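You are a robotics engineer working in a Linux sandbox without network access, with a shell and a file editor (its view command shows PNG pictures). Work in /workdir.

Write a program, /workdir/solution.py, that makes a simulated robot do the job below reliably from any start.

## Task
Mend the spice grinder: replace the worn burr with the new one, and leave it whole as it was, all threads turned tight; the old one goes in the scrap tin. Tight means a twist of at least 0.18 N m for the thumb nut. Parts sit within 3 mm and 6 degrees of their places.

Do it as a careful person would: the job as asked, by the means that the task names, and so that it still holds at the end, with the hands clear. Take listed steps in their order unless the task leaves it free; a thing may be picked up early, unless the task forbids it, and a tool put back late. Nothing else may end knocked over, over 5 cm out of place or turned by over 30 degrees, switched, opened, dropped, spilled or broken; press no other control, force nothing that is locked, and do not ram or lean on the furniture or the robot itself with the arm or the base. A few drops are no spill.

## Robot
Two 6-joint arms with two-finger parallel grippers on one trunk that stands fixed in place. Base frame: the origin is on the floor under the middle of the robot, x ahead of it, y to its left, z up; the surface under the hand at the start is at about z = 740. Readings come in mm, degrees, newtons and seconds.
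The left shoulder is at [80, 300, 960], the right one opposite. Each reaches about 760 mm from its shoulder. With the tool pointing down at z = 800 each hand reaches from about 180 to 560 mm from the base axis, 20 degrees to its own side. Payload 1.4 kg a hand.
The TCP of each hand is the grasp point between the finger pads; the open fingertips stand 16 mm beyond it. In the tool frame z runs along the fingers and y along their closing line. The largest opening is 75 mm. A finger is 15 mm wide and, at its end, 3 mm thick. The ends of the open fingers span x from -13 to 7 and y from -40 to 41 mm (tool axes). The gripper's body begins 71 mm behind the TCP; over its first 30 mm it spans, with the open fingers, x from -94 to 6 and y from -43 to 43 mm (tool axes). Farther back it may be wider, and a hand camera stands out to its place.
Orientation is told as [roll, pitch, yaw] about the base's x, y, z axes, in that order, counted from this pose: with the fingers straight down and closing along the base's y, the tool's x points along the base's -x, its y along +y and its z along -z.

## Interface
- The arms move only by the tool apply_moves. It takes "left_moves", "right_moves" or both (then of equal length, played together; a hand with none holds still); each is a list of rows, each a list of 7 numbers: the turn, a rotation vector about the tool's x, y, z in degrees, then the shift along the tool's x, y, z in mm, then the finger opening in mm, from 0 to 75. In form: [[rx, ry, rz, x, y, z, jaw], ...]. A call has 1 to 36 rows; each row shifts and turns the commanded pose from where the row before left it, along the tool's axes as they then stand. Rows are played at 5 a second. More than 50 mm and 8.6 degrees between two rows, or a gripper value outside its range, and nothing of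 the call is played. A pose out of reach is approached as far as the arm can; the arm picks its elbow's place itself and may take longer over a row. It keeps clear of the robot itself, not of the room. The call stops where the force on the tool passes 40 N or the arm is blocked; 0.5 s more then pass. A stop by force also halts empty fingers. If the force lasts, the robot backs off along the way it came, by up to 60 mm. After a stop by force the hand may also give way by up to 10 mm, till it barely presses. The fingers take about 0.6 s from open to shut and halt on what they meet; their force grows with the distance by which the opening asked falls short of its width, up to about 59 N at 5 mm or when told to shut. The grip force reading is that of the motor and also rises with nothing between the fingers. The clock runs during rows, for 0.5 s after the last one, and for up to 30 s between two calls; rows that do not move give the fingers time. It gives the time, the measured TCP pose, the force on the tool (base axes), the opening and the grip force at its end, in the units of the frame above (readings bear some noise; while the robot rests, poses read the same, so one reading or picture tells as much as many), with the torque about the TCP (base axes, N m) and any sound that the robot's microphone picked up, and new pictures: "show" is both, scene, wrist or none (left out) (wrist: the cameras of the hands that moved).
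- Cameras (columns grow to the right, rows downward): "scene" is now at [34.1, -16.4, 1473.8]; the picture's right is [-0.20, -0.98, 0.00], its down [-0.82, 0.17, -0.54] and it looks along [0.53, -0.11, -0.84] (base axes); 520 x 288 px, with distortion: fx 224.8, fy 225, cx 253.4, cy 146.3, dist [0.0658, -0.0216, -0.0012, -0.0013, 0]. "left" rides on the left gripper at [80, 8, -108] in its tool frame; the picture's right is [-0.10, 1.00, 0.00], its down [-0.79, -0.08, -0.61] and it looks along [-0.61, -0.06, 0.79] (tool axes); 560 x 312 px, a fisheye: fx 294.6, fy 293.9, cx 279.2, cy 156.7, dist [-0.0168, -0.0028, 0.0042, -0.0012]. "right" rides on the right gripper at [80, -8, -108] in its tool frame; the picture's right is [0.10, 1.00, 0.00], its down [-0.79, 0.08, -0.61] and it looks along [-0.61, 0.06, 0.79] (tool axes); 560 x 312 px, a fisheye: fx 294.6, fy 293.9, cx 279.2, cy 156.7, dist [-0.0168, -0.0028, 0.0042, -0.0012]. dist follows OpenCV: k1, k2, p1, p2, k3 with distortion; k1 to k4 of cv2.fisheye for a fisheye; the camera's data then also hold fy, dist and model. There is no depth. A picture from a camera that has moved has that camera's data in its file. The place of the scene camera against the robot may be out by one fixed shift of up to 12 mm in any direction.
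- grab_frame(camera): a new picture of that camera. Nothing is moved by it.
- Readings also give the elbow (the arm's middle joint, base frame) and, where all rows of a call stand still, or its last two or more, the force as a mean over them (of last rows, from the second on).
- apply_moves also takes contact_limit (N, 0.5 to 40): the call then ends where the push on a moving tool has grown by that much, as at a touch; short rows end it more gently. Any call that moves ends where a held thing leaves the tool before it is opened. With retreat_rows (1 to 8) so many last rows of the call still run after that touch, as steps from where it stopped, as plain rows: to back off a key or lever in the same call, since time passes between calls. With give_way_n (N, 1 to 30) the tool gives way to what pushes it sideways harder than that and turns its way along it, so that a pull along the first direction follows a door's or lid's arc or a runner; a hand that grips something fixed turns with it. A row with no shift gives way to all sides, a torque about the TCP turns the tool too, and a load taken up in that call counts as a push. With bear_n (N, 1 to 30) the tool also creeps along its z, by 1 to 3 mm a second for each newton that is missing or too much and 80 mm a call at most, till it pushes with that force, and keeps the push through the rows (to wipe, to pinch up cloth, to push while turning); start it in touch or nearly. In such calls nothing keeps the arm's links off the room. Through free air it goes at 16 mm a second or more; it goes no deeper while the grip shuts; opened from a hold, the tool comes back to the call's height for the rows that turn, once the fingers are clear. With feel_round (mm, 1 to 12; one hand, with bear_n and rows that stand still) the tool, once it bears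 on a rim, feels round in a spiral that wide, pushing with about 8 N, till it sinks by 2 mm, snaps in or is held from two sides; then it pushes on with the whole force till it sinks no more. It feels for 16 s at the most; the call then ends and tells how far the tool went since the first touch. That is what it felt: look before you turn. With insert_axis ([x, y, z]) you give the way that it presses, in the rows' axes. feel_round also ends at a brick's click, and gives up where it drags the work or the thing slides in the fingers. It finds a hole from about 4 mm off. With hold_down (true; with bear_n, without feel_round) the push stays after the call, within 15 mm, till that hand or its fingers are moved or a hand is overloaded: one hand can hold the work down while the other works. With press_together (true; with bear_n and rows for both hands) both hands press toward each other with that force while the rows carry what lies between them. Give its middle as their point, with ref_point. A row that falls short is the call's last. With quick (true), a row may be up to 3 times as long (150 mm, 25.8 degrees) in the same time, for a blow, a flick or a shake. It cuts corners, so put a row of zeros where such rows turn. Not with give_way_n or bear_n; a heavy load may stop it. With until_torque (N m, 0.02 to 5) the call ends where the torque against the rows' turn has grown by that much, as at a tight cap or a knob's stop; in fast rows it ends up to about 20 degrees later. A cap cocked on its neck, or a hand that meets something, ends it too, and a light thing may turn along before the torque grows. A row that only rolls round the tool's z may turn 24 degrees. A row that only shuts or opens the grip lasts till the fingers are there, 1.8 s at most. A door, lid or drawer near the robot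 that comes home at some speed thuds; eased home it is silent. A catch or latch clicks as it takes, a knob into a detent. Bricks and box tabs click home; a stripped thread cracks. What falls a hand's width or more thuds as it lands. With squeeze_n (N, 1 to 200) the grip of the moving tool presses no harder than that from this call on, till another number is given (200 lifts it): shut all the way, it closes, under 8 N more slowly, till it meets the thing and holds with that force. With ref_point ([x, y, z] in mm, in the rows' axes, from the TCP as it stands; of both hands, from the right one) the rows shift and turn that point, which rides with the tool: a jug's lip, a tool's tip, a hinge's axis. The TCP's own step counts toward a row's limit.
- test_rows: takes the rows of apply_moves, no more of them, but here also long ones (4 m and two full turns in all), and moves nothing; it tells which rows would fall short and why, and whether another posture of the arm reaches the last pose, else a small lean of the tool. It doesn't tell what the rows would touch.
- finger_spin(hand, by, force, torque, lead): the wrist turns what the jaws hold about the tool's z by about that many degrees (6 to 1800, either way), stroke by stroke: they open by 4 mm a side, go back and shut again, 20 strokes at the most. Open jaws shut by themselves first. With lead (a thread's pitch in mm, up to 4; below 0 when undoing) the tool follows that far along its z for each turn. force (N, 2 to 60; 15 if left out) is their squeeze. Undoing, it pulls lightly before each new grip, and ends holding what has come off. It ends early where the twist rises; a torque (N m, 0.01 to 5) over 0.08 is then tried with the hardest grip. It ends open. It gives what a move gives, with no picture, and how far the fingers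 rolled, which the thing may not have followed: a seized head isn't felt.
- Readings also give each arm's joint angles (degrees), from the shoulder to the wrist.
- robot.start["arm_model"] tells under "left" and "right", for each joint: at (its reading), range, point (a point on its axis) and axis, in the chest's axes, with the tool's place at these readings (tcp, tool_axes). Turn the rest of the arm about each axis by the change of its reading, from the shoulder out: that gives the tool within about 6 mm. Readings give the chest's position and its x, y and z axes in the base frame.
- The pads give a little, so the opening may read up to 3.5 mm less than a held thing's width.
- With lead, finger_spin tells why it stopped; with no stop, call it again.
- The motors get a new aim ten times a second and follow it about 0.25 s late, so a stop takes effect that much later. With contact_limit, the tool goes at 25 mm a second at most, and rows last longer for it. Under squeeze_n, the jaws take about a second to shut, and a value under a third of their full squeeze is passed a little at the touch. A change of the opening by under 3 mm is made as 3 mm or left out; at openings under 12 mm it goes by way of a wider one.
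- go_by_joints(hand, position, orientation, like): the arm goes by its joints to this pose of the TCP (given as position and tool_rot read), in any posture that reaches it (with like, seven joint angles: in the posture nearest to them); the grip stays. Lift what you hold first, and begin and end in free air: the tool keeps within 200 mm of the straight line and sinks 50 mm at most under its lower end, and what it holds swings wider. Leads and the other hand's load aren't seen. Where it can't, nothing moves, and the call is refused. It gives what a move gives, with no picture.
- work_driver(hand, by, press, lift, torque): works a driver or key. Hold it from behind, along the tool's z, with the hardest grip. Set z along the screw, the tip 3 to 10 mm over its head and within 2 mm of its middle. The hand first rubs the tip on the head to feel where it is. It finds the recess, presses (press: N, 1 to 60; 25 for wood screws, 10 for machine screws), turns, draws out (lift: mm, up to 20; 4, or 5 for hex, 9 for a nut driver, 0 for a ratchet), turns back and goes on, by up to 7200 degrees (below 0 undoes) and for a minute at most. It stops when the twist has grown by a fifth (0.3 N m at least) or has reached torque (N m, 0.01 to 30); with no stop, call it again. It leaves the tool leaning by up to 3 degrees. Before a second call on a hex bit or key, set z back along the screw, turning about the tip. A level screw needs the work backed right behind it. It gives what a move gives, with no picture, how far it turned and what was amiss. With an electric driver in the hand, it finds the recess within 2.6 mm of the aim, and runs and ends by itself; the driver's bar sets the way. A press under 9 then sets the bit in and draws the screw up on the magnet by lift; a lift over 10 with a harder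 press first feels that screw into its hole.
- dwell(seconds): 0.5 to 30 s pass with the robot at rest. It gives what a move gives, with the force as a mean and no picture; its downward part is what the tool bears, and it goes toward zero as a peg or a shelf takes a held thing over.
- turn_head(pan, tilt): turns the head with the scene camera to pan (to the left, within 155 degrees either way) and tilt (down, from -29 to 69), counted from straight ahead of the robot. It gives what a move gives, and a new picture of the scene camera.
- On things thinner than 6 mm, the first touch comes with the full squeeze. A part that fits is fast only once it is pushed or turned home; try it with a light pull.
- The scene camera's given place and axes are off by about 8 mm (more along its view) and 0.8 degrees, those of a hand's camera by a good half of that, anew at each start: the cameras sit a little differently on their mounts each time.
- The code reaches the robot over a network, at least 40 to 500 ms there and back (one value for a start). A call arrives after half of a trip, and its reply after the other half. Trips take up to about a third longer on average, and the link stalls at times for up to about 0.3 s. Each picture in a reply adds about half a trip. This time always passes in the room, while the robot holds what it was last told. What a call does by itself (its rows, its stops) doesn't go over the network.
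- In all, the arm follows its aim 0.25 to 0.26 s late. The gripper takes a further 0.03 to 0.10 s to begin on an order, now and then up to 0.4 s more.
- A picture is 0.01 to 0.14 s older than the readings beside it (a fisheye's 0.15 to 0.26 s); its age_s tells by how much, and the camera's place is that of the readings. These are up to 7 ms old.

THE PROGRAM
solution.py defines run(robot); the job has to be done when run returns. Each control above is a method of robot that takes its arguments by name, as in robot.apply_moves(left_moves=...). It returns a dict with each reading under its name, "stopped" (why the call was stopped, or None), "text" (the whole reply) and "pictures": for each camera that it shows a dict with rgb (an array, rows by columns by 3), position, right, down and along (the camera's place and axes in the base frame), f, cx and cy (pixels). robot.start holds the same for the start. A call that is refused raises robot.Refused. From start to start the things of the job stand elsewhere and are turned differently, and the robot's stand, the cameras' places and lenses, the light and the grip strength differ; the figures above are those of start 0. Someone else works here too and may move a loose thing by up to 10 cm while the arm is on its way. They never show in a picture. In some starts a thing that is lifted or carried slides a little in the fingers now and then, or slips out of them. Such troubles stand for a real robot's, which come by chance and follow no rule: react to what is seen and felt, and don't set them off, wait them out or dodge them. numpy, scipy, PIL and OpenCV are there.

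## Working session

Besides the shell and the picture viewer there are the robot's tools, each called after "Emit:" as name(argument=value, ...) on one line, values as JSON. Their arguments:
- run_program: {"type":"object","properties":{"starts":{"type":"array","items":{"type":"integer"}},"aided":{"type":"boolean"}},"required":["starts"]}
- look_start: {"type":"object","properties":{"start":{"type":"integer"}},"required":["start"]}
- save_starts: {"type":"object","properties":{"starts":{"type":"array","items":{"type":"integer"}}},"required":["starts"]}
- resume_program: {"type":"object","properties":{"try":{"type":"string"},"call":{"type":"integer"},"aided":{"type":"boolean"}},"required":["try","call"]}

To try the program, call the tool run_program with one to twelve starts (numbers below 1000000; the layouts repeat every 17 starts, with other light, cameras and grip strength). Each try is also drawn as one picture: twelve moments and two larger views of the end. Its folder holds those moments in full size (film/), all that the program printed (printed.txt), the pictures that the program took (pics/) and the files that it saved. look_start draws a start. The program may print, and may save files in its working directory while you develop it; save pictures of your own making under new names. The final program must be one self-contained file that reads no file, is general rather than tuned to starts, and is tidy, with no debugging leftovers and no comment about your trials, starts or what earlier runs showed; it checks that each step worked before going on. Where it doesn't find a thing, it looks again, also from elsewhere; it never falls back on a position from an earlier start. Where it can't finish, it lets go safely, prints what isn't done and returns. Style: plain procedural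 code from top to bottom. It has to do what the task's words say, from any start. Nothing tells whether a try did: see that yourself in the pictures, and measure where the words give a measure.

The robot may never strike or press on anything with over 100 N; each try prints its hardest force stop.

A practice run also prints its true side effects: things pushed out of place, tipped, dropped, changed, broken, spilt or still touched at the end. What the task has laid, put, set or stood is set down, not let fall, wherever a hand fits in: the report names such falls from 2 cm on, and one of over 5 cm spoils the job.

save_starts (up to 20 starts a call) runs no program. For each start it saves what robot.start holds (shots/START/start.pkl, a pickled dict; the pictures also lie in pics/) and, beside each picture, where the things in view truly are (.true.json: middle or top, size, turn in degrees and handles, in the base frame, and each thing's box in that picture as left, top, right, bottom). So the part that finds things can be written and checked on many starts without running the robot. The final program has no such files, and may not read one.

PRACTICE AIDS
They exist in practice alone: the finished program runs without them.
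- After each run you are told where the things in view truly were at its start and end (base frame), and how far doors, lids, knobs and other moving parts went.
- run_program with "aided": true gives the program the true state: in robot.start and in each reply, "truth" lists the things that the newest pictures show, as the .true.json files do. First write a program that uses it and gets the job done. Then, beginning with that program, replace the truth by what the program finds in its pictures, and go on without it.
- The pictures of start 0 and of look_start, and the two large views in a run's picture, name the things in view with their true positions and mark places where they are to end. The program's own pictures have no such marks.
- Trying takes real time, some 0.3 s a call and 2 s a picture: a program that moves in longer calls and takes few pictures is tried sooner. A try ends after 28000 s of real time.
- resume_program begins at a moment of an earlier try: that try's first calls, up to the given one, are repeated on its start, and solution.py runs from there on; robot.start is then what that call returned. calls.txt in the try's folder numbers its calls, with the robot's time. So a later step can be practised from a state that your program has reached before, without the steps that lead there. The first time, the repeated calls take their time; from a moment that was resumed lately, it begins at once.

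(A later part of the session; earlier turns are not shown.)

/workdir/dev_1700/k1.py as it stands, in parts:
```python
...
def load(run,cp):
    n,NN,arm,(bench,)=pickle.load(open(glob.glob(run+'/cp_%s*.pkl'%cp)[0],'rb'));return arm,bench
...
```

Emit:
run_program(starts=[88,89,90,91,92,93,94,95,96,97,98,99])

```text
start 88: the program ran to its end; ended at 1440 s after 616 calls; force stops 0; side effects: none; picture: runs/023_start88/film.png
truly, at the start (base frame, mm): spice grinder base middle [522.0, -191.0, 828.0], turned -111.0 degrees; new burr middle [570.0, -520.0, 758.0], turned 38.0 degrees; brass hopper middle [528.0, -193.0, 855.0], turned -111.0 degrees; grinder crank middle [516.0, -225.0, 910.0], turned -111.0 degrees; thumb nut middle [528.0, -193.0, 914.0], turned -111.0 degrees; scrap tin top [572.0, 143.0, 744.0], turned -81.0 degrees; spares board middle [507.0, -487.0, 745.0], turned -93.0 degrees; scrap tin middle [572.0, 143.0, 754.0], turned -81.0 degrees
truly, at the end (base frame, mm): spice grinder base middle [522.0, -191.0, 828.0], turned -111.0 degrees; new burr middle [528.0, -193.0, 824.0], turned 49.0 degrees; grinding ring middle [529.0, -192.0, 827.0], turned -110.0 degrees; brass hopper middle [528.0, -192.0, 855.0], turned -105.0 degrees; grinder crank middle [515.0, -225.0, 910.0], turned -113.0 degrees; thumb nut middle [528.0, -193.0, 914.0], turned -129.0 degrees; worn burr middle [581.0, 148.0, 756.0], turned -83.0 degrees; scrap tin top [572.0, 143.0, 744.0], turned -81.0 degrees; spares board middle [507.0, -487.0, 745.0], turned -93.0 degrees
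hopper: the hopper is not where it was
The grinder is mended.

start 89: the program ran to its end; ended at 1292 s after 604 calls; force stops 0; side effects: none; picture: runs/023_start89/film.png
truly, at the start (base frame, mm): spice grinder base middle [490.0, -269.0, 828.0], turned -91.0 degrees; new burr middle [438.0, -514.0, 762.0], turned -134.0 degrees; grinding ring middle [496.0, -269.0, 827.0], turned -91.0 degrees; brass hopper middle [496.0, -269.0, 855.0], turned -91.0 degrees; grinder crank middle [496.0, -303.0, 910.0], turned -91.0 degrees; thumb nut middle [496.0, -269.0, 914.0], turned -91.0 degrees; scrap tin top [575.0, 97.0, 744.0], turned -120.0 degrees; scrap tin middle [575.0, 97.0, 754.0], turned -120.0 degrees; spares board middle [478.0, -481.0, 745.0], turned -85.0 degrees
truly, at the end (base frame, mm): spice grinder base middle [490.0, -269.0, 828.0], turned -91.0 degrees; new burr middle [496.0, -269.0, 824.0], turned -102.0 degrees; grinding ring middle [496.0, -269.0, 827.0], turned -147.0 degrees; brass hopper middle [496.0, -268.0, 855.0], turned -93.0 degrees; grinder crank middle [497.0, -303.0, 910.0], turned -89.0 degrees; thumb nut middle [496.0, -269.0, 914.0], turned -138.0 degrees; worn burr middle [583.0, 101.0, 756.0], turned -62.0 degrees; scrap tin top [575.0, 97.0, 744.0], turned -120.0 degrees; spares board middle [478.0, -481.0, 745.0], turned -85.0 degrees; spice grinder leaflet middle [746.0, -204.0, 873.0], turned -91.0 degrees
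ring: the ring is not where it was
The grinder is mended.

start 90: the program ran to its end; ended at 1125 s after 538 calls; force stops 0; side effects: none; picture: runs/023_start90/film.png
truly, at the start (base frame, mm): spice grinder base middle [474.0, -164.0, 828.0], turned -109.0 degrees; new burr middle [449.0, -442.0, 762.0], turned 66.0 degrees; grinding ring middle [480.0, -166.0, 827.0], turned -109.0 degrees; brass hopper middle [480.0, -166.0, 855.0], turned -109.0 degrees; grinder crank middle [468.0, -198.0, 910.0], turned -109.0 degrees; thumb nut middle [480.0, -166.0, 914.0], turned -109.0 degrees; worn burr middle [480.0, -166.0, 824.0], turned -109.0 degrees; scrap tin top [565.0, 187.0, 744.0], turned -110.0 degrees; spares board middle [467.0, -397.0, 745.0], turned -117.0 degrees; scrap tin middle [565.0, 187.0, 754.0], turned -110.0 degrees; spice grinder leaflet middle [726.0, -134.0, 873.0], turned -99.0 degrees
truly, at the end (base frame, mm): spice grinder base middle [474.0, -164.0, 828.0], turned -109.0 degrees; new burr middle [480.0, -166.0, 824.0], turned 105.0 degrees; grinding ring middle [480.0, -165.0, 827.0], turned -110.0 degrees; brass hopper middle [480.0, -166.0, 855.0], turned -109.0 degrees; grinder crank middle [468.0, -198.0, 910.0], turned -110.0 degrees; thumb nut middle [480.0, -166.0, 914.0], turned -153.0 degrees; worn burr middle [572.0, 192.0, 756.0], turned -83.0 degrees; scrap tin top [565.0, 186.0, 744.0], turned -110.0 degrees; spares board middle [467.0, -397.0, 745.0], turned -117.0 degrees; spice grinder leaflet middle [726.0, -134.0, 873.0], turned -99.0 degrees
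The grinder is mended.

start 91: the program ran to its end; ended at 1166 s after 542 calls; force stops 0; side effects: none; picture: runs/023_start91/film.png
truly, at the start (base frame, mm): spice grinder base middle [453.0, -232.0, 828.0], turned -95.0 degrees; new burr middle [491.0, -510.0, 759.0], turned -104.0 degrees; grinding ring middle [460.0, -233.0, 827.0], turned -95.0 degrees; brass hopper middle [460.0, -233.0, 855.0], turned -95.0 degrees; grinder crank middle [457.0, -267.0, 910.0], turned -95.0 degrees; thumb nut middle [460.0, -233.0, 914.0], turned -95.0 degrees; scrap tin top [565.0, 157.0, 744.0], turned -97.0 degrees; scrap tin middle [565.0, 157.0, 754.0], turned -97.0 degrees; spares board middle [526.0, -445.0, 745.0], turned -57.0 degrees
truly, at the end (base frame, mm): spice grinder base middle [453.0, -232.0, 828.0], turned -95.0 degrees; new burr middle [460.0, -233.0, 824.0], turned 48.0 degrees; grinding ring middle [460.0, -233.0, 827.0], turned -93.0 degrees; brass hopper middle [460.0, -233.0, 855.0], turned -96.0 degrees; grinder crank middle [457.0, -267.0, 910.0], turned -94.0 degrees; thumb nut middle [460.0, -233.0, 914.0], turned -168.0 degrees; worn burr middle [591.0, 177.0, 756.0], turned -64.0 degrees; scrap tin top [568.0, 156.0, 744.0], turned -98.0 degrees; spares board middle [526.0, -445.0, 745.0], turned -57.0 degrees
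The grinder is mended.

start 92: the program ran to its end; ended at 1242 s after 651 calls; force stops 1, the hardest at 40 N; side effects: none; picture: runs/023_start92/film.png
truly, at the start (base frame, mm): spice grinder base middle [513.0, -196.0, 828.0], turned -84.0 degrees; new burr middle [515.0, -443.0, 758.0], turned -38.0 degrees; grinding ring middle [519.0, -196.0, 827.0], turned -84.0 degrees; brass hopper middle [519.0, -196.0, 855.0], turned -84.0 degrees; grinder crank middle [522.0, -230.0, 910.0], turned -84.0 degrees; thumb nut middle [519.0, -196.0, 914.0], turned -84.0 degrees; scrap tin top [512.0, 74.0, 744.0], turned -96.0 degrees; spares board middle [450.0, -460.0, 745.0], turned -90.0 degrees; scrap tin middle [512.0, 74.0, 754.0], turned -96.0 degrees; spice grinder leaflet middle [748.0, -83.0, 873.0], turned -95.0 degrees
truly, at the end (base frame, mm): spice grinder base middle [513.0, -196.0, 828.0], turned -84.0 degrees; new burr middle [519.0, -195.0, 824.0], turned -23.0 degrees; grinding ring middle [520.0, -195.0, 827.0], turned -84.0 degrees; brass hopper middle [520.0, -196.0, 855.0], turned -84.0 degrees; grinder crank middle [522.0, -230.0, 910.0], turned -85.0 degrees; thumb nut middle [519.0, -196.0, 914.0], turned -131.0 degrees; worn burr middle [518.0, 75.0, 756.0], turned -57.0 degrees; scrap tin top [512.0, 74.0, 744.0], turned -96.0 degrees; spares board middle [450.0, -460.0, 745.0], turned -90.0 degrees
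crank: stopped in row 1 (right hand): the force on the tool passed its limit at 40 N (the readings are from after the stop); the commanded pose is now the measured one
nut: the arm fell short
nut: the arm fell short
The grinder is mended.

start 93: the program ran to its end; ended at 1169 s after 552 calls; force stops 0; side effects: none; picture: runs/023_start93/film.png
truly, at the start (base frame, mm): spice grinder base middle [477.0, -206.0, 828.0], turned -125.0 degrees; new burr middle [600.0, -541.0, 762.0], turned 40.0 degrees; grinding ring middle [483.0, -210.0, 827.0], turned -125.0 degrees; brass hopper middle [483.0, -210.0, 855.0], turned -125.0 degrees; grinder crank middle [463.0, -238.0, 910.0], turned -125.0 degrees; thumb nut middle [483.0, -210.0, 914.0], turned -125.0 degrees; scrap tin top [636.0, 61.0, 744.0], turned -97.0 degrees; spares board middle [550.0, -510.0, 745.0], turned -90.0 degrees; scrap tin middle [636.0, 61.0, 754.0], turned -97.0 degrees
truly, at the end (base frame, mm): spice grinder base middle [477.0, -206.0, 828.0], turned -125.0 degrees; new burr middle [483.0, -209.0, 824.0], turned 77.0 degrees; grinding ring middle [484.0, -210.0, 827.0], turned -126.0 degrees; brass hopper middle [483.0, -210.0, 855.0], turned -128.0 degrees; grinder crank middle [462.0, -237.0, 910.0], turned -127.0 degrees; thumb nut middle [483.0, -210.0, 914.0], turned 147.0 degrees; worn burr middle [642.0, 65.0, 756.0], turned -107.0 degrees; scrap tin top [636.0, 61.0, 744.0], turned -97.0 degrees; spares board middle [550.0, -510.0, 745.0], turned -90.0 degrees
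The grinder is mended.

start 94: the program ran to its end; ended at 1177 s after 516 calls; force stops 0; side effects: none; picture: runs/023_start94/film.png
truly, at the start (base frame, mm): spice grinder base middle [478.0, -159.0, 828.0], turned -73.0 degrees; new burr middle [424.0, -426.0, 762.0], turned 46.0 degrees; grinding ring middle [484.0, -157.0, 827.0], turned -73.0 degrees; brass hopper middle [484.0, -157.0, 855.0], turned -73.0 degrees; grinder crank middle [494.0, -190.0, 910.0], turned -73.0 degrees; thumb nut middle [484.0, -157.0, 914.0], turned -73.0 degrees; scrap tin top [531.0, 204.0, 744.0], turned -83.0 degrees; spares board middle [471.0, -379.0, 745.0], turned -82.0 degrees; scrap tin middle [531.0, 204.0, 754.0], turned -83.0 degrees
truly, at the end (base frame, mm): spice grinder base middle [478.0, -159.0, 828.0], turned -73.0 degrees; grinding ring middle [484.0, -157.0, 827.0], turned -75.0 degrees; brass hopper middle [484.0, -157.0, 855.0], turned -77.0 degrees; grinder crank middle [493.0, -190.0, 910.0], turned -75.0 degrees; thumb nut middle [484.0, -157.0, 914.0], turned -50.0 degrees; worn burr middle [534.0, 210.0, 756.0], turned -44.0 degrees; scrap tin top [531.0, 204.0, 744.0], turned -83.0 degrees; spares board middle [471.0, -379.0, 745.0], turned -82.0 degrees; scrap tin middle [531.0, 204.0, 754.0], turned -83.0 degrees
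The grinder is mended.

start 95: the program ran to its end; ended at 1059 s after 482 calls; force stops 0; side effects: none; picture: runs/023_start95/film.png
truly, at the start (base frame, mm): spice grinder base middle [434.0, -206.0, 828.0], turned -142.0 degrees; new burr middle [550.0, -437.0, 762.0], turned 15.0 degrees; grinding ring middle [438.0, -210.0, 827.0], turned -142.0 degrees; brass hopper middle [438.0, -210.0, 855.0], turned -142.0 degrees; grinder crank middle [411.0, -232.0, 910.0], turned -142.0 degrees; thumb nut middle [438.0, -210.0, 914.0], turned -142.0 degrees; worn burr middle [438.0, -210.0, 824.0], turned -142.0 degrees; scrap tin top [576.0, 85.0, 744.0], turned -97.0 degrees; spares board middle [506.0, -463.0, 745.0], turned -89.0 degrees; scrap tin middle [576.0, 85.0, 754.0], turned -97.0 degrees; spice grinder leaflet middle [791.0, -68.0, 873.0], turned -102.0 degrees
truly, at the end (base frame, mm): spice grinder base middle [434.0, -206.0, 828.0], turned -142.0 degrees; new burr middle [438.0, -211.0, 824.0], turned 48.0 degrees; grinding ring middle [439.0, -211.0, 827.0], turned -140.0 degrees; brass hopper middle [438.0, -210.0, 855.0], turned -144.0 degrees; grinder crank middle [410.0, -230.0, 910.0], turned -145.0 degrees; thumb nut middle [438.0, -210.0, 914.0], turned 142.0 degrees; worn burr middle [585.0, 93.0, 756.0], turned -118.0 degrees; scrap tin top [576.0, 85.0, 744.0], turned -97.0 degrees; spares board middle [506.0, -463.0, 745.0], turned -89.0 degrees
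The grinder is mended.

start 96: the program ran to its end; ended at 1072 s after 518 calls; force stops 0; side effects: none; picture: runs/023_start96/film.png
truly, at the start (base frame, mm): spice grinder base middle [450.0, -164.0, 828.0], turned -66.0 degrees; new burr middle [494.0, -405.0, 762.0], turned 71.0 degrees; grinding ring middle [456.0, -162.0, 827.0], turned -66.0 degrees; brass hopper middle [456.0, -162.0, 855.0], turned -66.0 degrees; grinder crank middle [470.0, -193.0, 910.0], turned -66.0 degrees; thumb nut middle [456.0, -162.0, 914.0], turned -66.0 degrees; scrap tin top [532.0, 154.0, 744.0], turned -89.0 degrees; spares board middle [450.0, -410.0, 745.0], turned -90.0 degrees; scrap tin middle [532.0, 154.0, 754.0], turned -89.0 degrees; spice grinder leaflet middle [746.0, -96.0, 873.0], turned -80.0 degrees
truly, at the end (base frame, mm): spice grinder base middle [450.0, -164.0, 828.0], turned -66.0 degrees; new burr middle [456.0, -162.0, 824.0], turned 102.0 degrees; grinding ring middle [456.0, -162.0, 827.0], turned -61.0 degrees; brass hopper middle [456.0, -162.0, 855.0], turned -65.0 degrees; grinder crank middle [470.0, -193.0, 910.0], turned -66.0 degrees; thumb nut middle [456.0, -162.0, 914.0], turned -118.0 degrees; worn burr middle [539.0, 157.0, 756.0], turned -41.0 degrees; scrap tin top [532.0, 154.0, 744.0], turned -89.0 degrees; spares board middle [450.0, -410.0, 745.0], turned -90.0 degrees; scrap tin middle [532.0, 154.0, 754.0], turned -89.0 degrees
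The grinder is mended.

start 97: the program ran to its end; ended at 1241 s after 506 calls; force stops 0; side effects: none; picture: runs/023_start97/film.png
truly, at the start (base frame, mm): spice grinder base middle [381.0, -228.0, 828.0], turned -85.0 degrees; new burr middle [478.0, -521.0, 758.0], turned -25.0 degrees; grinding ring middle [387.0, -228.0, 827.0], turned -85.0 degrees; brass hopper middle [387.0, -228.0, 855.0], turned -85.0 degrees; grinder crank middle [390.0, -262.0, 910.0], turned -85.0 degrees; thumb nut middle [387.0, -228.0, 914.0], turned -85.0 degrees; worn burr middle [387.0, -228.0, 824.0], turned -85.0 degrees; scrap tin top [574.0, 145.0, 744.0], turned -79.0 degrees; scrap tin middle [574.0, 145.0, 754.0], turned -79.0 degrees; spares board middle [458.0, -461.0, 745.0], turned -87.0 degrees
truly, at the end (base frame, mm): spice grinder base middle [381.0, -228.0, 828.0], turned -85.0 degrees; new burr middle [387.0, -228.0, 824.0], turned 73.0 degrees; grinding ring middle [388.0, -227.0, 827.0], turned -88.0 degrees; brass hopper middle [387.0, -227.0, 855.0], turned -87.0 degrees; grinder crank middle [389.0, -262.0, 910.0], turned -88.0 degrees; thumb nut middle [387.0, -228.0, 914.0], turned -157.0 degrees; worn burr middle [582.0, 152.0, 756.0], turned -54.0 degrees; scrap tin top [574.0, 145.0, 744.0], turned -79.0 degrees; spares board middle [458.0, -461.0, 745.0], turned -87.0 degrees; spice grinder leaflet middle [694.0, -185.0, 873.0], turned -100.0 degrees
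The grinder is mended.

start 98: the program ran to its end; ended at 1192 s after 553 calls; force stops 0; side effects: none; picture: runs/023_start98/film.png
truly, at the start (base frame, mm): spice grinder base middle [488.0, -109.0, 828.0], turned -121.0 degrees; new burr middle [514.0, -342.0, 762.0], turned 115.0 degrees; grinding ring middle [493.0, -112.0, 827.0], turned -121.0 degrees; brass hopper middle [493.0, -112.0, 855.0], turned -121.0 degrees; grinder crank middle [476.0, -142.0, 910.0], turned -121.0 degrees; thumb nut middle [493.0, -112.0, 914.0], turned -121.0 degrees; scrap tin top [549.0, 186.0, 744.0], turned -92.0 degrees; spares board middle [473.0, -375.0, 745.0], turned -58.0 degrees; scrap tin middle [549.0, 186.0, 754.0], turned -92.0 degrees; spice grinder leaflet middle [730.0, -20.0, 873.0], turned -93.0 degrees
truly, at the end (base frame, mm): spice grinder base middle [488.0, -109.0, 828.0], turned -121.0 degrees; new burr middle [493.0, -112.0, 824.0], turned 144.0 degrees; grinding ring middle [493.0, -112.0, 827.0], turned -122.0 degrees; brass hopper middle [493.0, -112.0, 855.0], turned -123.0 degrees; grinder crank middle [475.0, -141.0, 910.0], turned -123.0 degrees; thumb nut middle [493.0, -112.0, 914.0], turned -154.0 degrees; worn burr middle [557.0, 194.0, 756.0], turned -100.0 degrees; scrap tin top [549.0, 186.0, 744.0], turned -92.0 degrees; spares board middle [473.0, -375.0, 745.0], turned -58.0 degrees; scrap tin middle [549.0, 186.0, 754.0], turned -92.0 degrees
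The grinder is mended.

start 99: the program ran to its end; ended at 1386 s after 567 calls; force stops 0; side effects: none; picture: runs/023_start99/film.png
truly, at the start (base frame, mm): spice grinder base middle [494.0, -136.0, 828.0], turned -121.0 degrees; new burr middle [559.0, -442.0, 762.0], turned 9.0 degrees; grinding ring middle [499.0, -139.0, 827.0], turned -121.0 degrees; brass hopper middle [499.0, -139.0, 855.0], turned -121.0 degrees; grinder crank middle [482.0, -168.0, 910.0], turned -121.0 degrees; thumb nut middle [499.0, -139.0, 914.0], turned -121.0 degrees; worn burr middle [499.0, -139.0, 824.0], turned -121.0 degrees; scrap tin top [629.0, 153.0, 744.0], turned -106.0 degrees; spares board middle [575.0, -412.0, 745.0], turned -97.0 degrees; scrap tin middle [629.0, 153.0, 754.0], turned -106.0 degrees
truly, at the end (base frame, mm): spice grinder base middle [494.0, -136.0, 828.0], turned -121.0 degrees; new burr middle [499.0, -140.0, 824.0], turned 46.0 degrees; grinding ring middle [500.0, -139.0, 827.0], turned -121.0 degrees; brass hopper middle [499.0, -139.0, 855.0], turned -121.0 degrees; grinder crank middle [482.0, -168.0, 910.0], turned -121.0 degrees; thumb nut middle [499.0, -139.0, 914.0], turned -150.0 degrees; worn burr middle [641.0, 163.0, 756.0], turned -105.0 degrees; scrap tin top [629.0, 153.0, 744.0], turned -106.0 degrees; spares board middle [575.0, -412.0, 745.0], turned -97.0 degrees
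The grinder is mended.
```

```bash
cd /workdir; ls runs/023_start92 | head; ls runs/023_start92/pics | wc -l; head -c 900 runs/023_start92/calls.txt; echo; wc -l runs/023_start92/calls.txt; grep -n -i "stop\|short\|reach" runs/023_start92/calls.txt | cut -c1-300 | head
```

```text
calls.txt
film
film.png
pics
printed.txt
solution.py
306
1 4.2 s apply_moves
2 7.8 s apply_moves
3 9.2 s apply_moves
4 9.3 s grab_frame
5 11.4 s apply_moves
6 11.4 s grab_frame
7 13.1 s apply_moves
8 13.2 s grab_frame
9 15.7 s apply_moves
10 15.8 s grab_frame
11 18.7 s apply_moves
12 18.8 s grab_frame
13 21.4 s apply_moves
14 21.5 s grab_frame
15 31.1 s apply_moves
16 31.2 s grab_frame
17 34.8 s apply_moves
18 34.9 s grab_frame
19 40.3 s apply_moves
20 40.4 s grab_frame
21 44.3 s apply_moves
22 44.4 s grab_frame
23 49.2 s apply_moves
24 49.3 s grab_frame
25 52.9 s apply_moves
26 53.0 s grab_frame
27 56.5 s apply_moves
28 56.6 s grab_frame
29 60.1 s apply_moves
30 60.2 s grab_frame
31 63.1 s apply_moves
32 63.2 s grab_frame
33 67.3 s apply_moves
34 67.4 s grab_frame
35 70.4 s apply_moves
36 70.5 s grab_frame
37 73.6 s apply_moves
38 73.7 s grab_frame
39 76.5 s apply_moves
40 76.6 s grab_frame
41 86.7 s apply_moves
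42 86.8 s grab_frame
43 90.0 s
651 runs/023_start92/calls.txt
```

View /workdir/runs/023_start94/film.png

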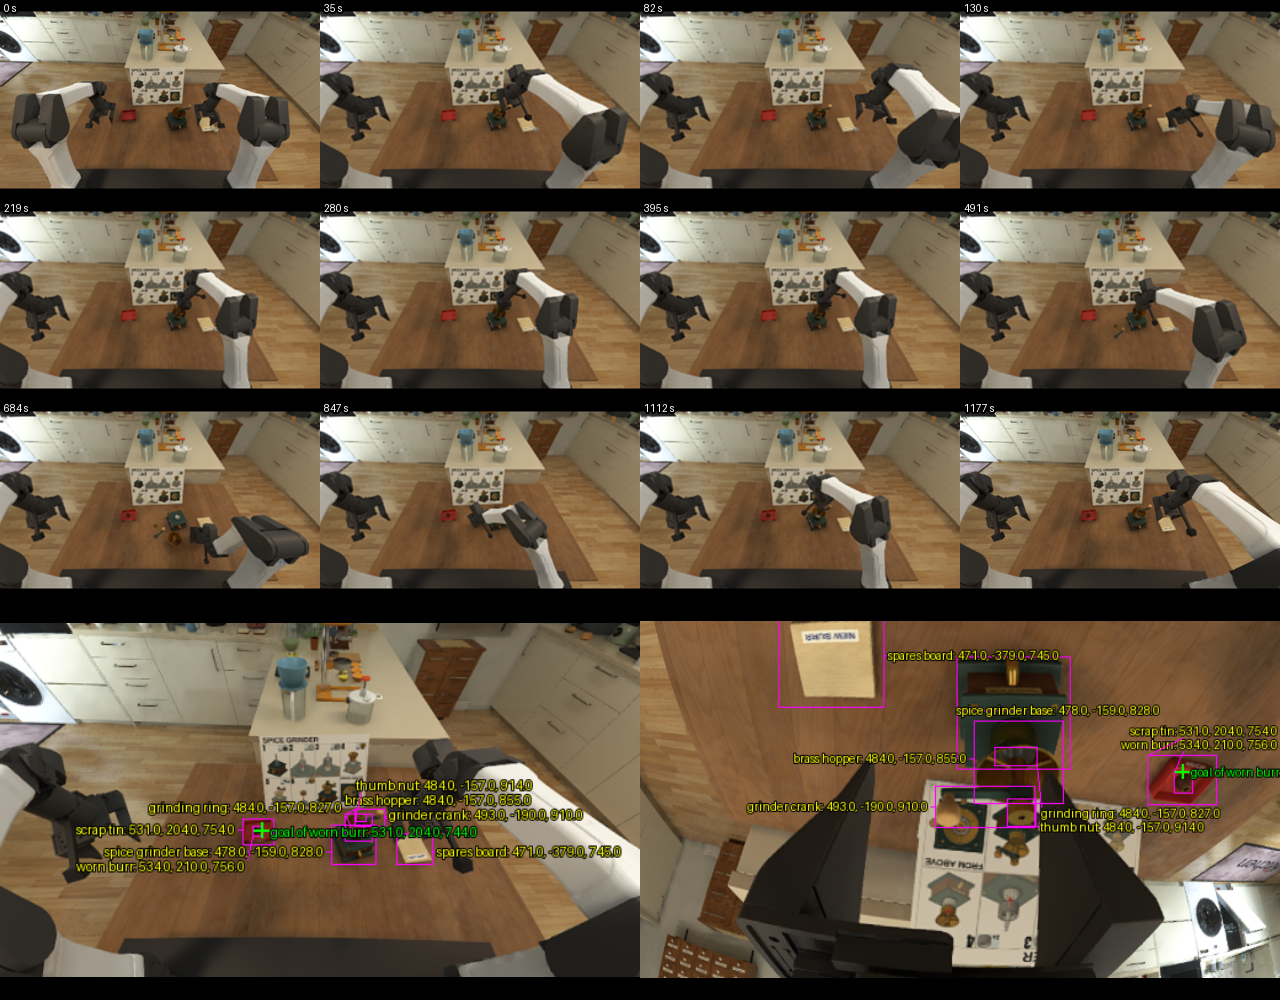

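```bash
cd /workdir/runs; ls 023_start92/pics | head -5; cat 023_start92/pics/$(ls 023_start92/pics | grep json | sed -n 5p); echo; cat ../dev/mos.py; python3 - <<'EOF'
import json,glob,re
for s,lo,hi in((92,0,9999),):
    calls=[l.split() for l in open('023_start%d/calls.txt'%s)]
    grabs=[c for c in calls if c[3]=='grab_frame'];fs=sorted(glob.glob('023_start%d/pics/*_right.json'%s));print(len(grabs),len(fs))
    out=[]
    for f,c in zip(fs[-len(grabs):],grabs):
        j=json.load(open(f));out.append('%s c%s %ds %s'%(f.split('/')[-1][:3],c[0],float(c[1]),[int(x) for x in j['position']]))
    print(' | '.join(out[88:]))
EOF
```

```text
000_left.json
000_left.png
000_right.json
000_right.png
000_scene.json
{"position": [255.7, -306.3, 1090.9], "right": [-0.0918, 0.9954, -0.0287], "down": [0.6059, 0.0787, 0.7916], "along": [0.7902, 0.0552, -0.6103], "f": 294.6, "cx": 279.2, "cy": 156.7, "fy": 293.9, "dist": [-0.0168, -0.0028, 0.0042, -0.0012], "model": "fisheye", "age_s": 0.207}
import sys,cv2,numpy as np
# usage: mos.py out cols scale files...
out=sys.argv[1];cols=int(sys.argv[2]);sc=float(sys.argv[3])
ims=[]
for f in sys.argv[4:]:
    im=cv2.imread(f)
    if im is None: continue
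    if f.endswith(('_left.png','_right.png')): im=im[::-1,::-1]
    im=cv2.resize(im,None,fx=sc,fy=sc,interpolation=cv2.INTER_CUBIC)
    cv2.putText(im,f.split('/')[-1][:-4],(3,14),cv2.FONT_HERSHEY_SIMPLEX,.5,(0,255,255),1)
    ims.append(im)
H=max(i.shape[0] for i in ims);W=max(i.shape[1] for i in ims)
ims=[cv2.copyMakeBorder(i,0,H-i.shape[0],0,W-i.shape[1],cv2.BORDER_CONSTANT) for i in ims]
while len(ims)%cols: ims.append(ims[0]*0)
cv2.imwrite(out,np.vstack([np.hstack(ims[i:i+cols]) for i in range(0,len(ims),cols)]))
150 151
368 c326 688s [435, -338, 890] | 370 c328 690s [438, -337, 875] | 373 c331 694s [438, -335, 863] | 377 c335 700s [437, -334, 901] | 380 c338 708s [403, -239, 1022] | 387 c345 716s [403, -242, 1013] | 396 c353 732s [410, -239, 967] | 398 c355 738s [253, -245, 844] | 400 c357 740s [257, -245, 823] | 409 c366 751s [256, -246, 814] | 415 c372 758s [257, -247, 841] | 417 c374 760s [260, -249, 822] | 420 c377 764s [256, -247, 814] | 425 c381 769s [256, -246, 851] | 428 c384 776s [396, -221, 1001] | 433 c389 782s [397, -221, 996] | 435 c391 784s [397, -220, 981] | 437 c393 787s [397, -223, 968] | 440 c396 791s [399, -223, 992] | 442 c398 797s [311, -19, 844] | 444 c400 799s [315, -20, 824] | 453 c408 809s [317, -17, 815] | 457 c412 814s [314, -21, 848] | 460 c415 821s [403, -233, 1002] | 463 c418 825s [403, -234, 991] | 466 c421 828s [402, -235, 990] | 473 c428 835s [402, -235, 990] | 475 c430 838s [403, -235, 984] | 479 c434 843s [404, -235, 985] | 483 c438 848s [402, -234, 982] | 486 c440 852s [442, -98, 985] | 489 c443 856s [443, -96, 1016] | 491 c445 864s [516, -324, 1005] | 494 c448 867s [517, -323, 981] | 502 c456 885s [516, -322, 982] | 512 c465 903s [518, -325, 982] | 519 c472 920s [518, -326, 981] | 526 c479 935s [521, -325, 982] | 539 c491 957s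 [517, -325, 981] | 546 c498 973s [518, -323, 981] | 552 c504 989s [518, -325, 979] | 559 c510 1003s [519, -324, 980] | 565 c516 1018s [517, -325, 979] | 573 c524 1036s [518, -326, 980] | 581 c532 1053s [518, -325, 977] | 594 c544 1074s [519, -325, 979] | 606 c556 1096s [517, -325, 977] | 618 c567 1116s [518, -324, 978] | 629 c578 1136s [519, -324, 975] | 648 c597 1164s [517, -318, 999] | 651 c600 1168s [517, -322, 976] | 667 c615 1190s [515, -326, 1020] | 670 c618 1195s [519, -325, 980] | 680 c628 1212s [399, -288, 1003] | 686 c634 1221s [400, -291, 978] | 688 c636 1223s [403, -295, 980] | 690 c638 1225s [407, -303, 980] | 692 c640 1227s [410, -308, 981] | 694 c642 1229s [414, -312, 982] | 696 c644 1231s [416, -316, 982] | 698 c646 1233s [419, -317, 982] | 702 c650 1238s [433, -317, 1018]
```

```bash
cd /workdir/runs; sed -n '353,384p' 023_start92/calls.txt | awk '{printf "%s:%s%s ",$1,$2,($4=="grab_frame"?"G":"")}'; echo; sed -n '556,628p' 023_start92/calls.txt | awk '{printf "%s:%s%s ",$1,$2,($4=="grab_frame"?"G":"")}'; echo; P=023_start92/pics; python3 ../dev/mos.py /tmp/m.png 3 0.9 $P/{398,400,409,415,417,420,629,648,651}_right.png
```

```text
353:732.1G 354:738.0 355:738.1G 356:740.5 357:740.5G 358:742.3 359:743.7 360:744.9 361:746.1 362:747.3 363:748.5 364:749.7 365:750.9 366:751.0G 367:752.5 368:753.9 369:755.1 370:756.7 371:758.5 372:758.6G 373:760.8 374:760.9G 375:762.9 376:764.1 377:764.2G 378:766.1 379:768.3 380:769.5 381:769.6G 382:775.1 383:776.7 384:776.8G 
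556:1096.1G 557:1098.1 558:1099.7 559:1101.3 560:1102.9 561:1104.5 562:1106.1 563:1107.7 564:1109.3 565:1110.9 566:1116.3 567:1116.4G 568:1118.2 569:1119.8 570:1121.3 571:1122.9 572:1124.5 573:1126.1 574:1127.7 575:1129.3 576:1131.0 577:1136.4 578:1136.5G 579:1138.1 580:1139.3 581:1140.5 582:1141.7 583:1142.9 584:1144.5 585:1146.1 586:1147.3 587:1148.5 588:1149.7 589:1150.9 590:1152.1 591:1153.3 592:1154.9 593:1156.5 594:1157.7 595:1159.3 596:1164.2 597:1164.2G 598:1166.4 599:1168.0 600:1168.1G 601:1169.7 602:1170.9 603:1172.1 604:1174.1 605:1176.2 606:1177.4 607:1178.6 608:1179.8 609:1181.0 610:1182.2 611:1183.6 612:1184.8 613:1186.4 614:1190.5 615:1190.6G 616:1193.5 617:1195.3 618:1195.4G 619:1197.4 620:1198.6 621:1199.8 622:1201.6 623:1203.8 624:1205.0 625:1206.6 626:1208.8 627:1212.2 628:1212.3G 
```

View /tmp/m.png

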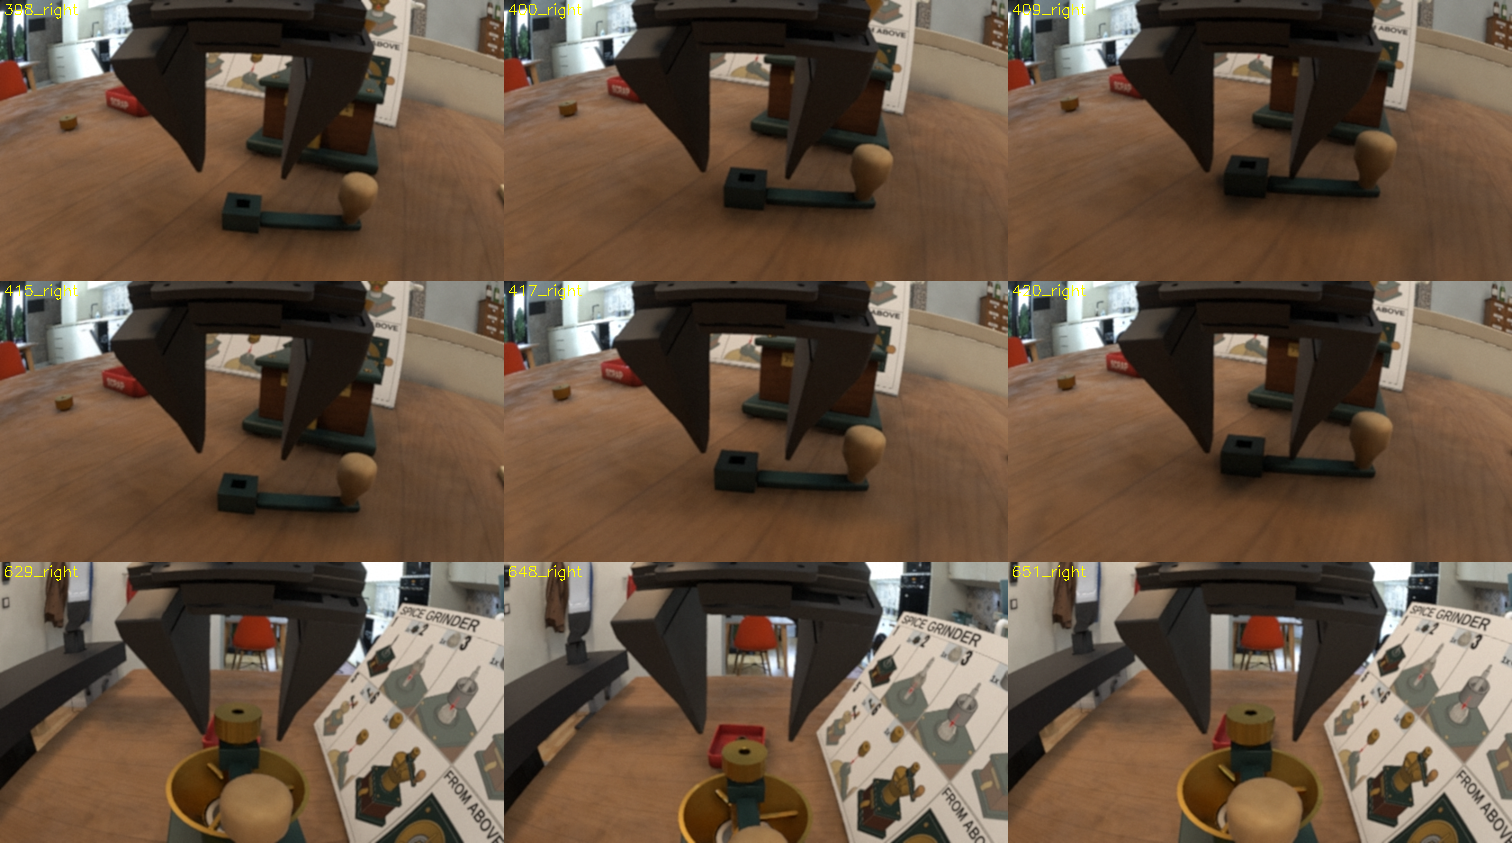

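```bash
cd /workdir; md5sum solution.py builds/b023.py; wc -l solution.py; ls runs | tail -15
```

```text
88f70bc1bb778e7ef43a3f61ca03737b  solution.py
88f70bc1bb778e7ef43a3f61ca03737b  builds/b023.py
1861 solution.py
022_start1
022_start2
022_start3
023_start88
023_start89
023_start90
023_start91
023_start92
023_start93
023_start94
023_start95
023_start96
023_start97
023_start98
023_start99
```

```bash
cd /workdir; ls runs/023_start94 runs/023_start94/film; cat runs/023_start94/printed.txt; ls runs/023_start94/pics | wc -l; tail -5 runs/023_start94/calls.txt
```

```text
runs/023_start94:
calls.txt
film
film.png
pics
printed.txt
solution.py

runs/023_start94/film:
00_0s.png
01_35s.png
02_82s.png
03_130s.png
04_219s.png
05_280s.png
06_395s.png
07_491s.png
08_684s.png
09_847s.png
10_1112s.png
11_1177s.png
The grinder is mended.
264
512 1166.4 s apply_moves
513 1168.8 s apply_moves
514 1172.8 s apply_moves
515 1173.1 s grab_frame
516 1176.4 s apply_moves
```

```bash
cd /workdir; ls runs/023_start94/pics | grep png | tr '\n' ' '; echo; awk '$2>560 && $2<900' runs/023_start94/calls.txt | grep -n grab | head -60; cat dev/mos.py
```

```text
000_left.png 000_right.png 000_scene.png 005_right.png 007_right.png 010_right.png 012_right.png 015_right.png 017_right.png 020_right.png 022_right.png 025_right.png 027_right.png 030_right.png 032_right.png 035_right.png 037_right.png 040_right.png 042_right.png 045_right.png 048_right.png 050_right.png 054_right.png 057_right.png 059_right.png 063_right.png 066_right.png 068_right.png 071_right.png 073_right.png 076_right.png 079_right.png 082_right.png 091_right.png 099_right.png 105_right.png 111_right.png 117_right.png 123_right.png 129_right.png 135_right.png 141_right.png 146_right.png 152_right.png 158_right.png 162_right.png 165_right.png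 169_right.png 173_right.png 176_right.png 178_right.png 184_right.png 187_right.png 189_right.png 199_right.png 202_right.png 208_right.png 210_right.png 212_right.png 221_right.png 223_right.png 228_right.png 231_right.png 233_right.png 241_right.png 243_right.png 249_right.png 251_right.png 253_right.png 263_right.png 265_right.png 267_right.png 274_right.png 278_right.png 280_right.png 286_right.png 290_right.png 293_right.png 295_right.png 306_right.png 308_right.png 310_right.png 319_right.png 323_right.png 326_right.png 329_right.png 337_right.png 339_right.png 342_right.png 344_right.png 346_right.png 348_right.png 352_right.png 355_right.png 357_right.png 366_right.png 368_right.png 370_right.png 373_right.png 377_right.png 380_right.png 389_right.png 396_right.png 398_right.png 400_right.png 403_right.png 405_right.png 407_right.png 410_right.png 415_right.png 418_right.png 426_right.png 428_right.png 433_right.png 435_right.png 437_right.png 440_right.png 443_right.png 446_right.png 454_right.png 463_right.png 472_right.png 480_right.png 487_right.png 493_right.png 499_right.png 505_right.png 512_right.png 523_right.png 537_right.png 550_right.png 565_right.png 
2:215 562.1 s grab_frame
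4:217 565.0 s grab_frame
13:226 580.5 s grab_frame
15:228 587.8 s grab_frame
17:230 591.2 s grab_frame
24:237 605.0 s grab_frame
27:240 618.4 s grab_frame
29:242 621.2 s grab_frame
35:248 629.1 s grab_frame
39:252 635.2 s grab_frame
42:255 643.3 s grab_frame
44:257 645.7 s grab_frame
54:267 667.9 s grab_frame
56:269 674.9 s grab_frame
58:271 677.9 s grab_frame
66:279 688.6 s grab_frame
70:283 695.0 s grab_frame
73:286 702.7 s grab_frame
76:289 706.5 s grab_frame
83:296 722.6 s grab_frame
85:298 725.9 s grab_frame
88:301 730.2 s grab_frame
90:303 736.1 s grab_frame
92:305 739.1 s grab_frame
94:307 741.6 s grab_frame
98:311 747.9 s grab_frame
101:314 756.7 s grab_frame
103:316 759.2 s grab_frame
111:324 775.9 s grab_frame
113:326 781.9 s grab_frame
115:328 784.8 s grab_frame
118:331 788.5 s grab_frame
122:335 794.6 s grab_frame
125:338 802.2 s grab_frame
133:346 813.0 s grab_frame
140:353 822.2 s grab_frame
142:355 825.5 s grab_frame
144:357 828.8 s grab_frame
147:360 833.2 s grab_frame
149:362 838.6 s grab_frame
151:364 841.5 s grab_frame
154:367 845.4 s grab_frame
158:371 851.5 s grab_frame
161:374 858.5 s grab_frame
169:382 869.4 s grab_frame
171:384 871.5 s grab_frame
176:389 877.8 s grab_frame
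178:391 880.7 s grab_frame
180:393 885.0 s grab_frame
183:396 889.3 s grab_frame
185:398 897.8 s grab_frame
import sys,cv2,numpy as np
# usage: mos.py out cols scale files...
out=sys.argv[1];cols=int(sys.argv[2]);sc=float(sys.argv[3])
ims=[]
for f in sys.argv[4:]:
    im=cv2.imread(f)
    if im is None: continue
    if f.endswith(('_left.png','_right.png')): im=im[::-1,::-1]
    im=cv2.resize(im,None,fx=sc,fy=sc,interpolation=cv2.INTER_CUBIC)
    cv2.putText(im,f.split('/')[-1][:-4],(3,14),cv2.FONT_HERSHEY_SIMPLEX,.5,(0,255,255),1)
    ims.append(im)
H=max(i.shape[0] for i in ims);W=max(i.shape[1] for i in ims)
ims=[cv2.copyMakeBorder(i,0,H-i.shape[0],0,W-i.shape[1],cv2.BORDER_CONSTANT) for i in ims]
while len(ims)%cols: ims.append(ims[0]*0)
cv2.imwrite(out,np.vstack([np.hstack(ims[i:i+cols]) for i in range(0,len(ims),cols)]))
```

```bash
cd /workdir; P=runs/023_start94/pics; python3 dev/mos.py /tmp/m94.png 4 0.7 $(for n in 263 267 274 278 280 286 290 293 295 319 323 326; do echo $P/${n}_right.png; done)
```

```text
(no output)
```

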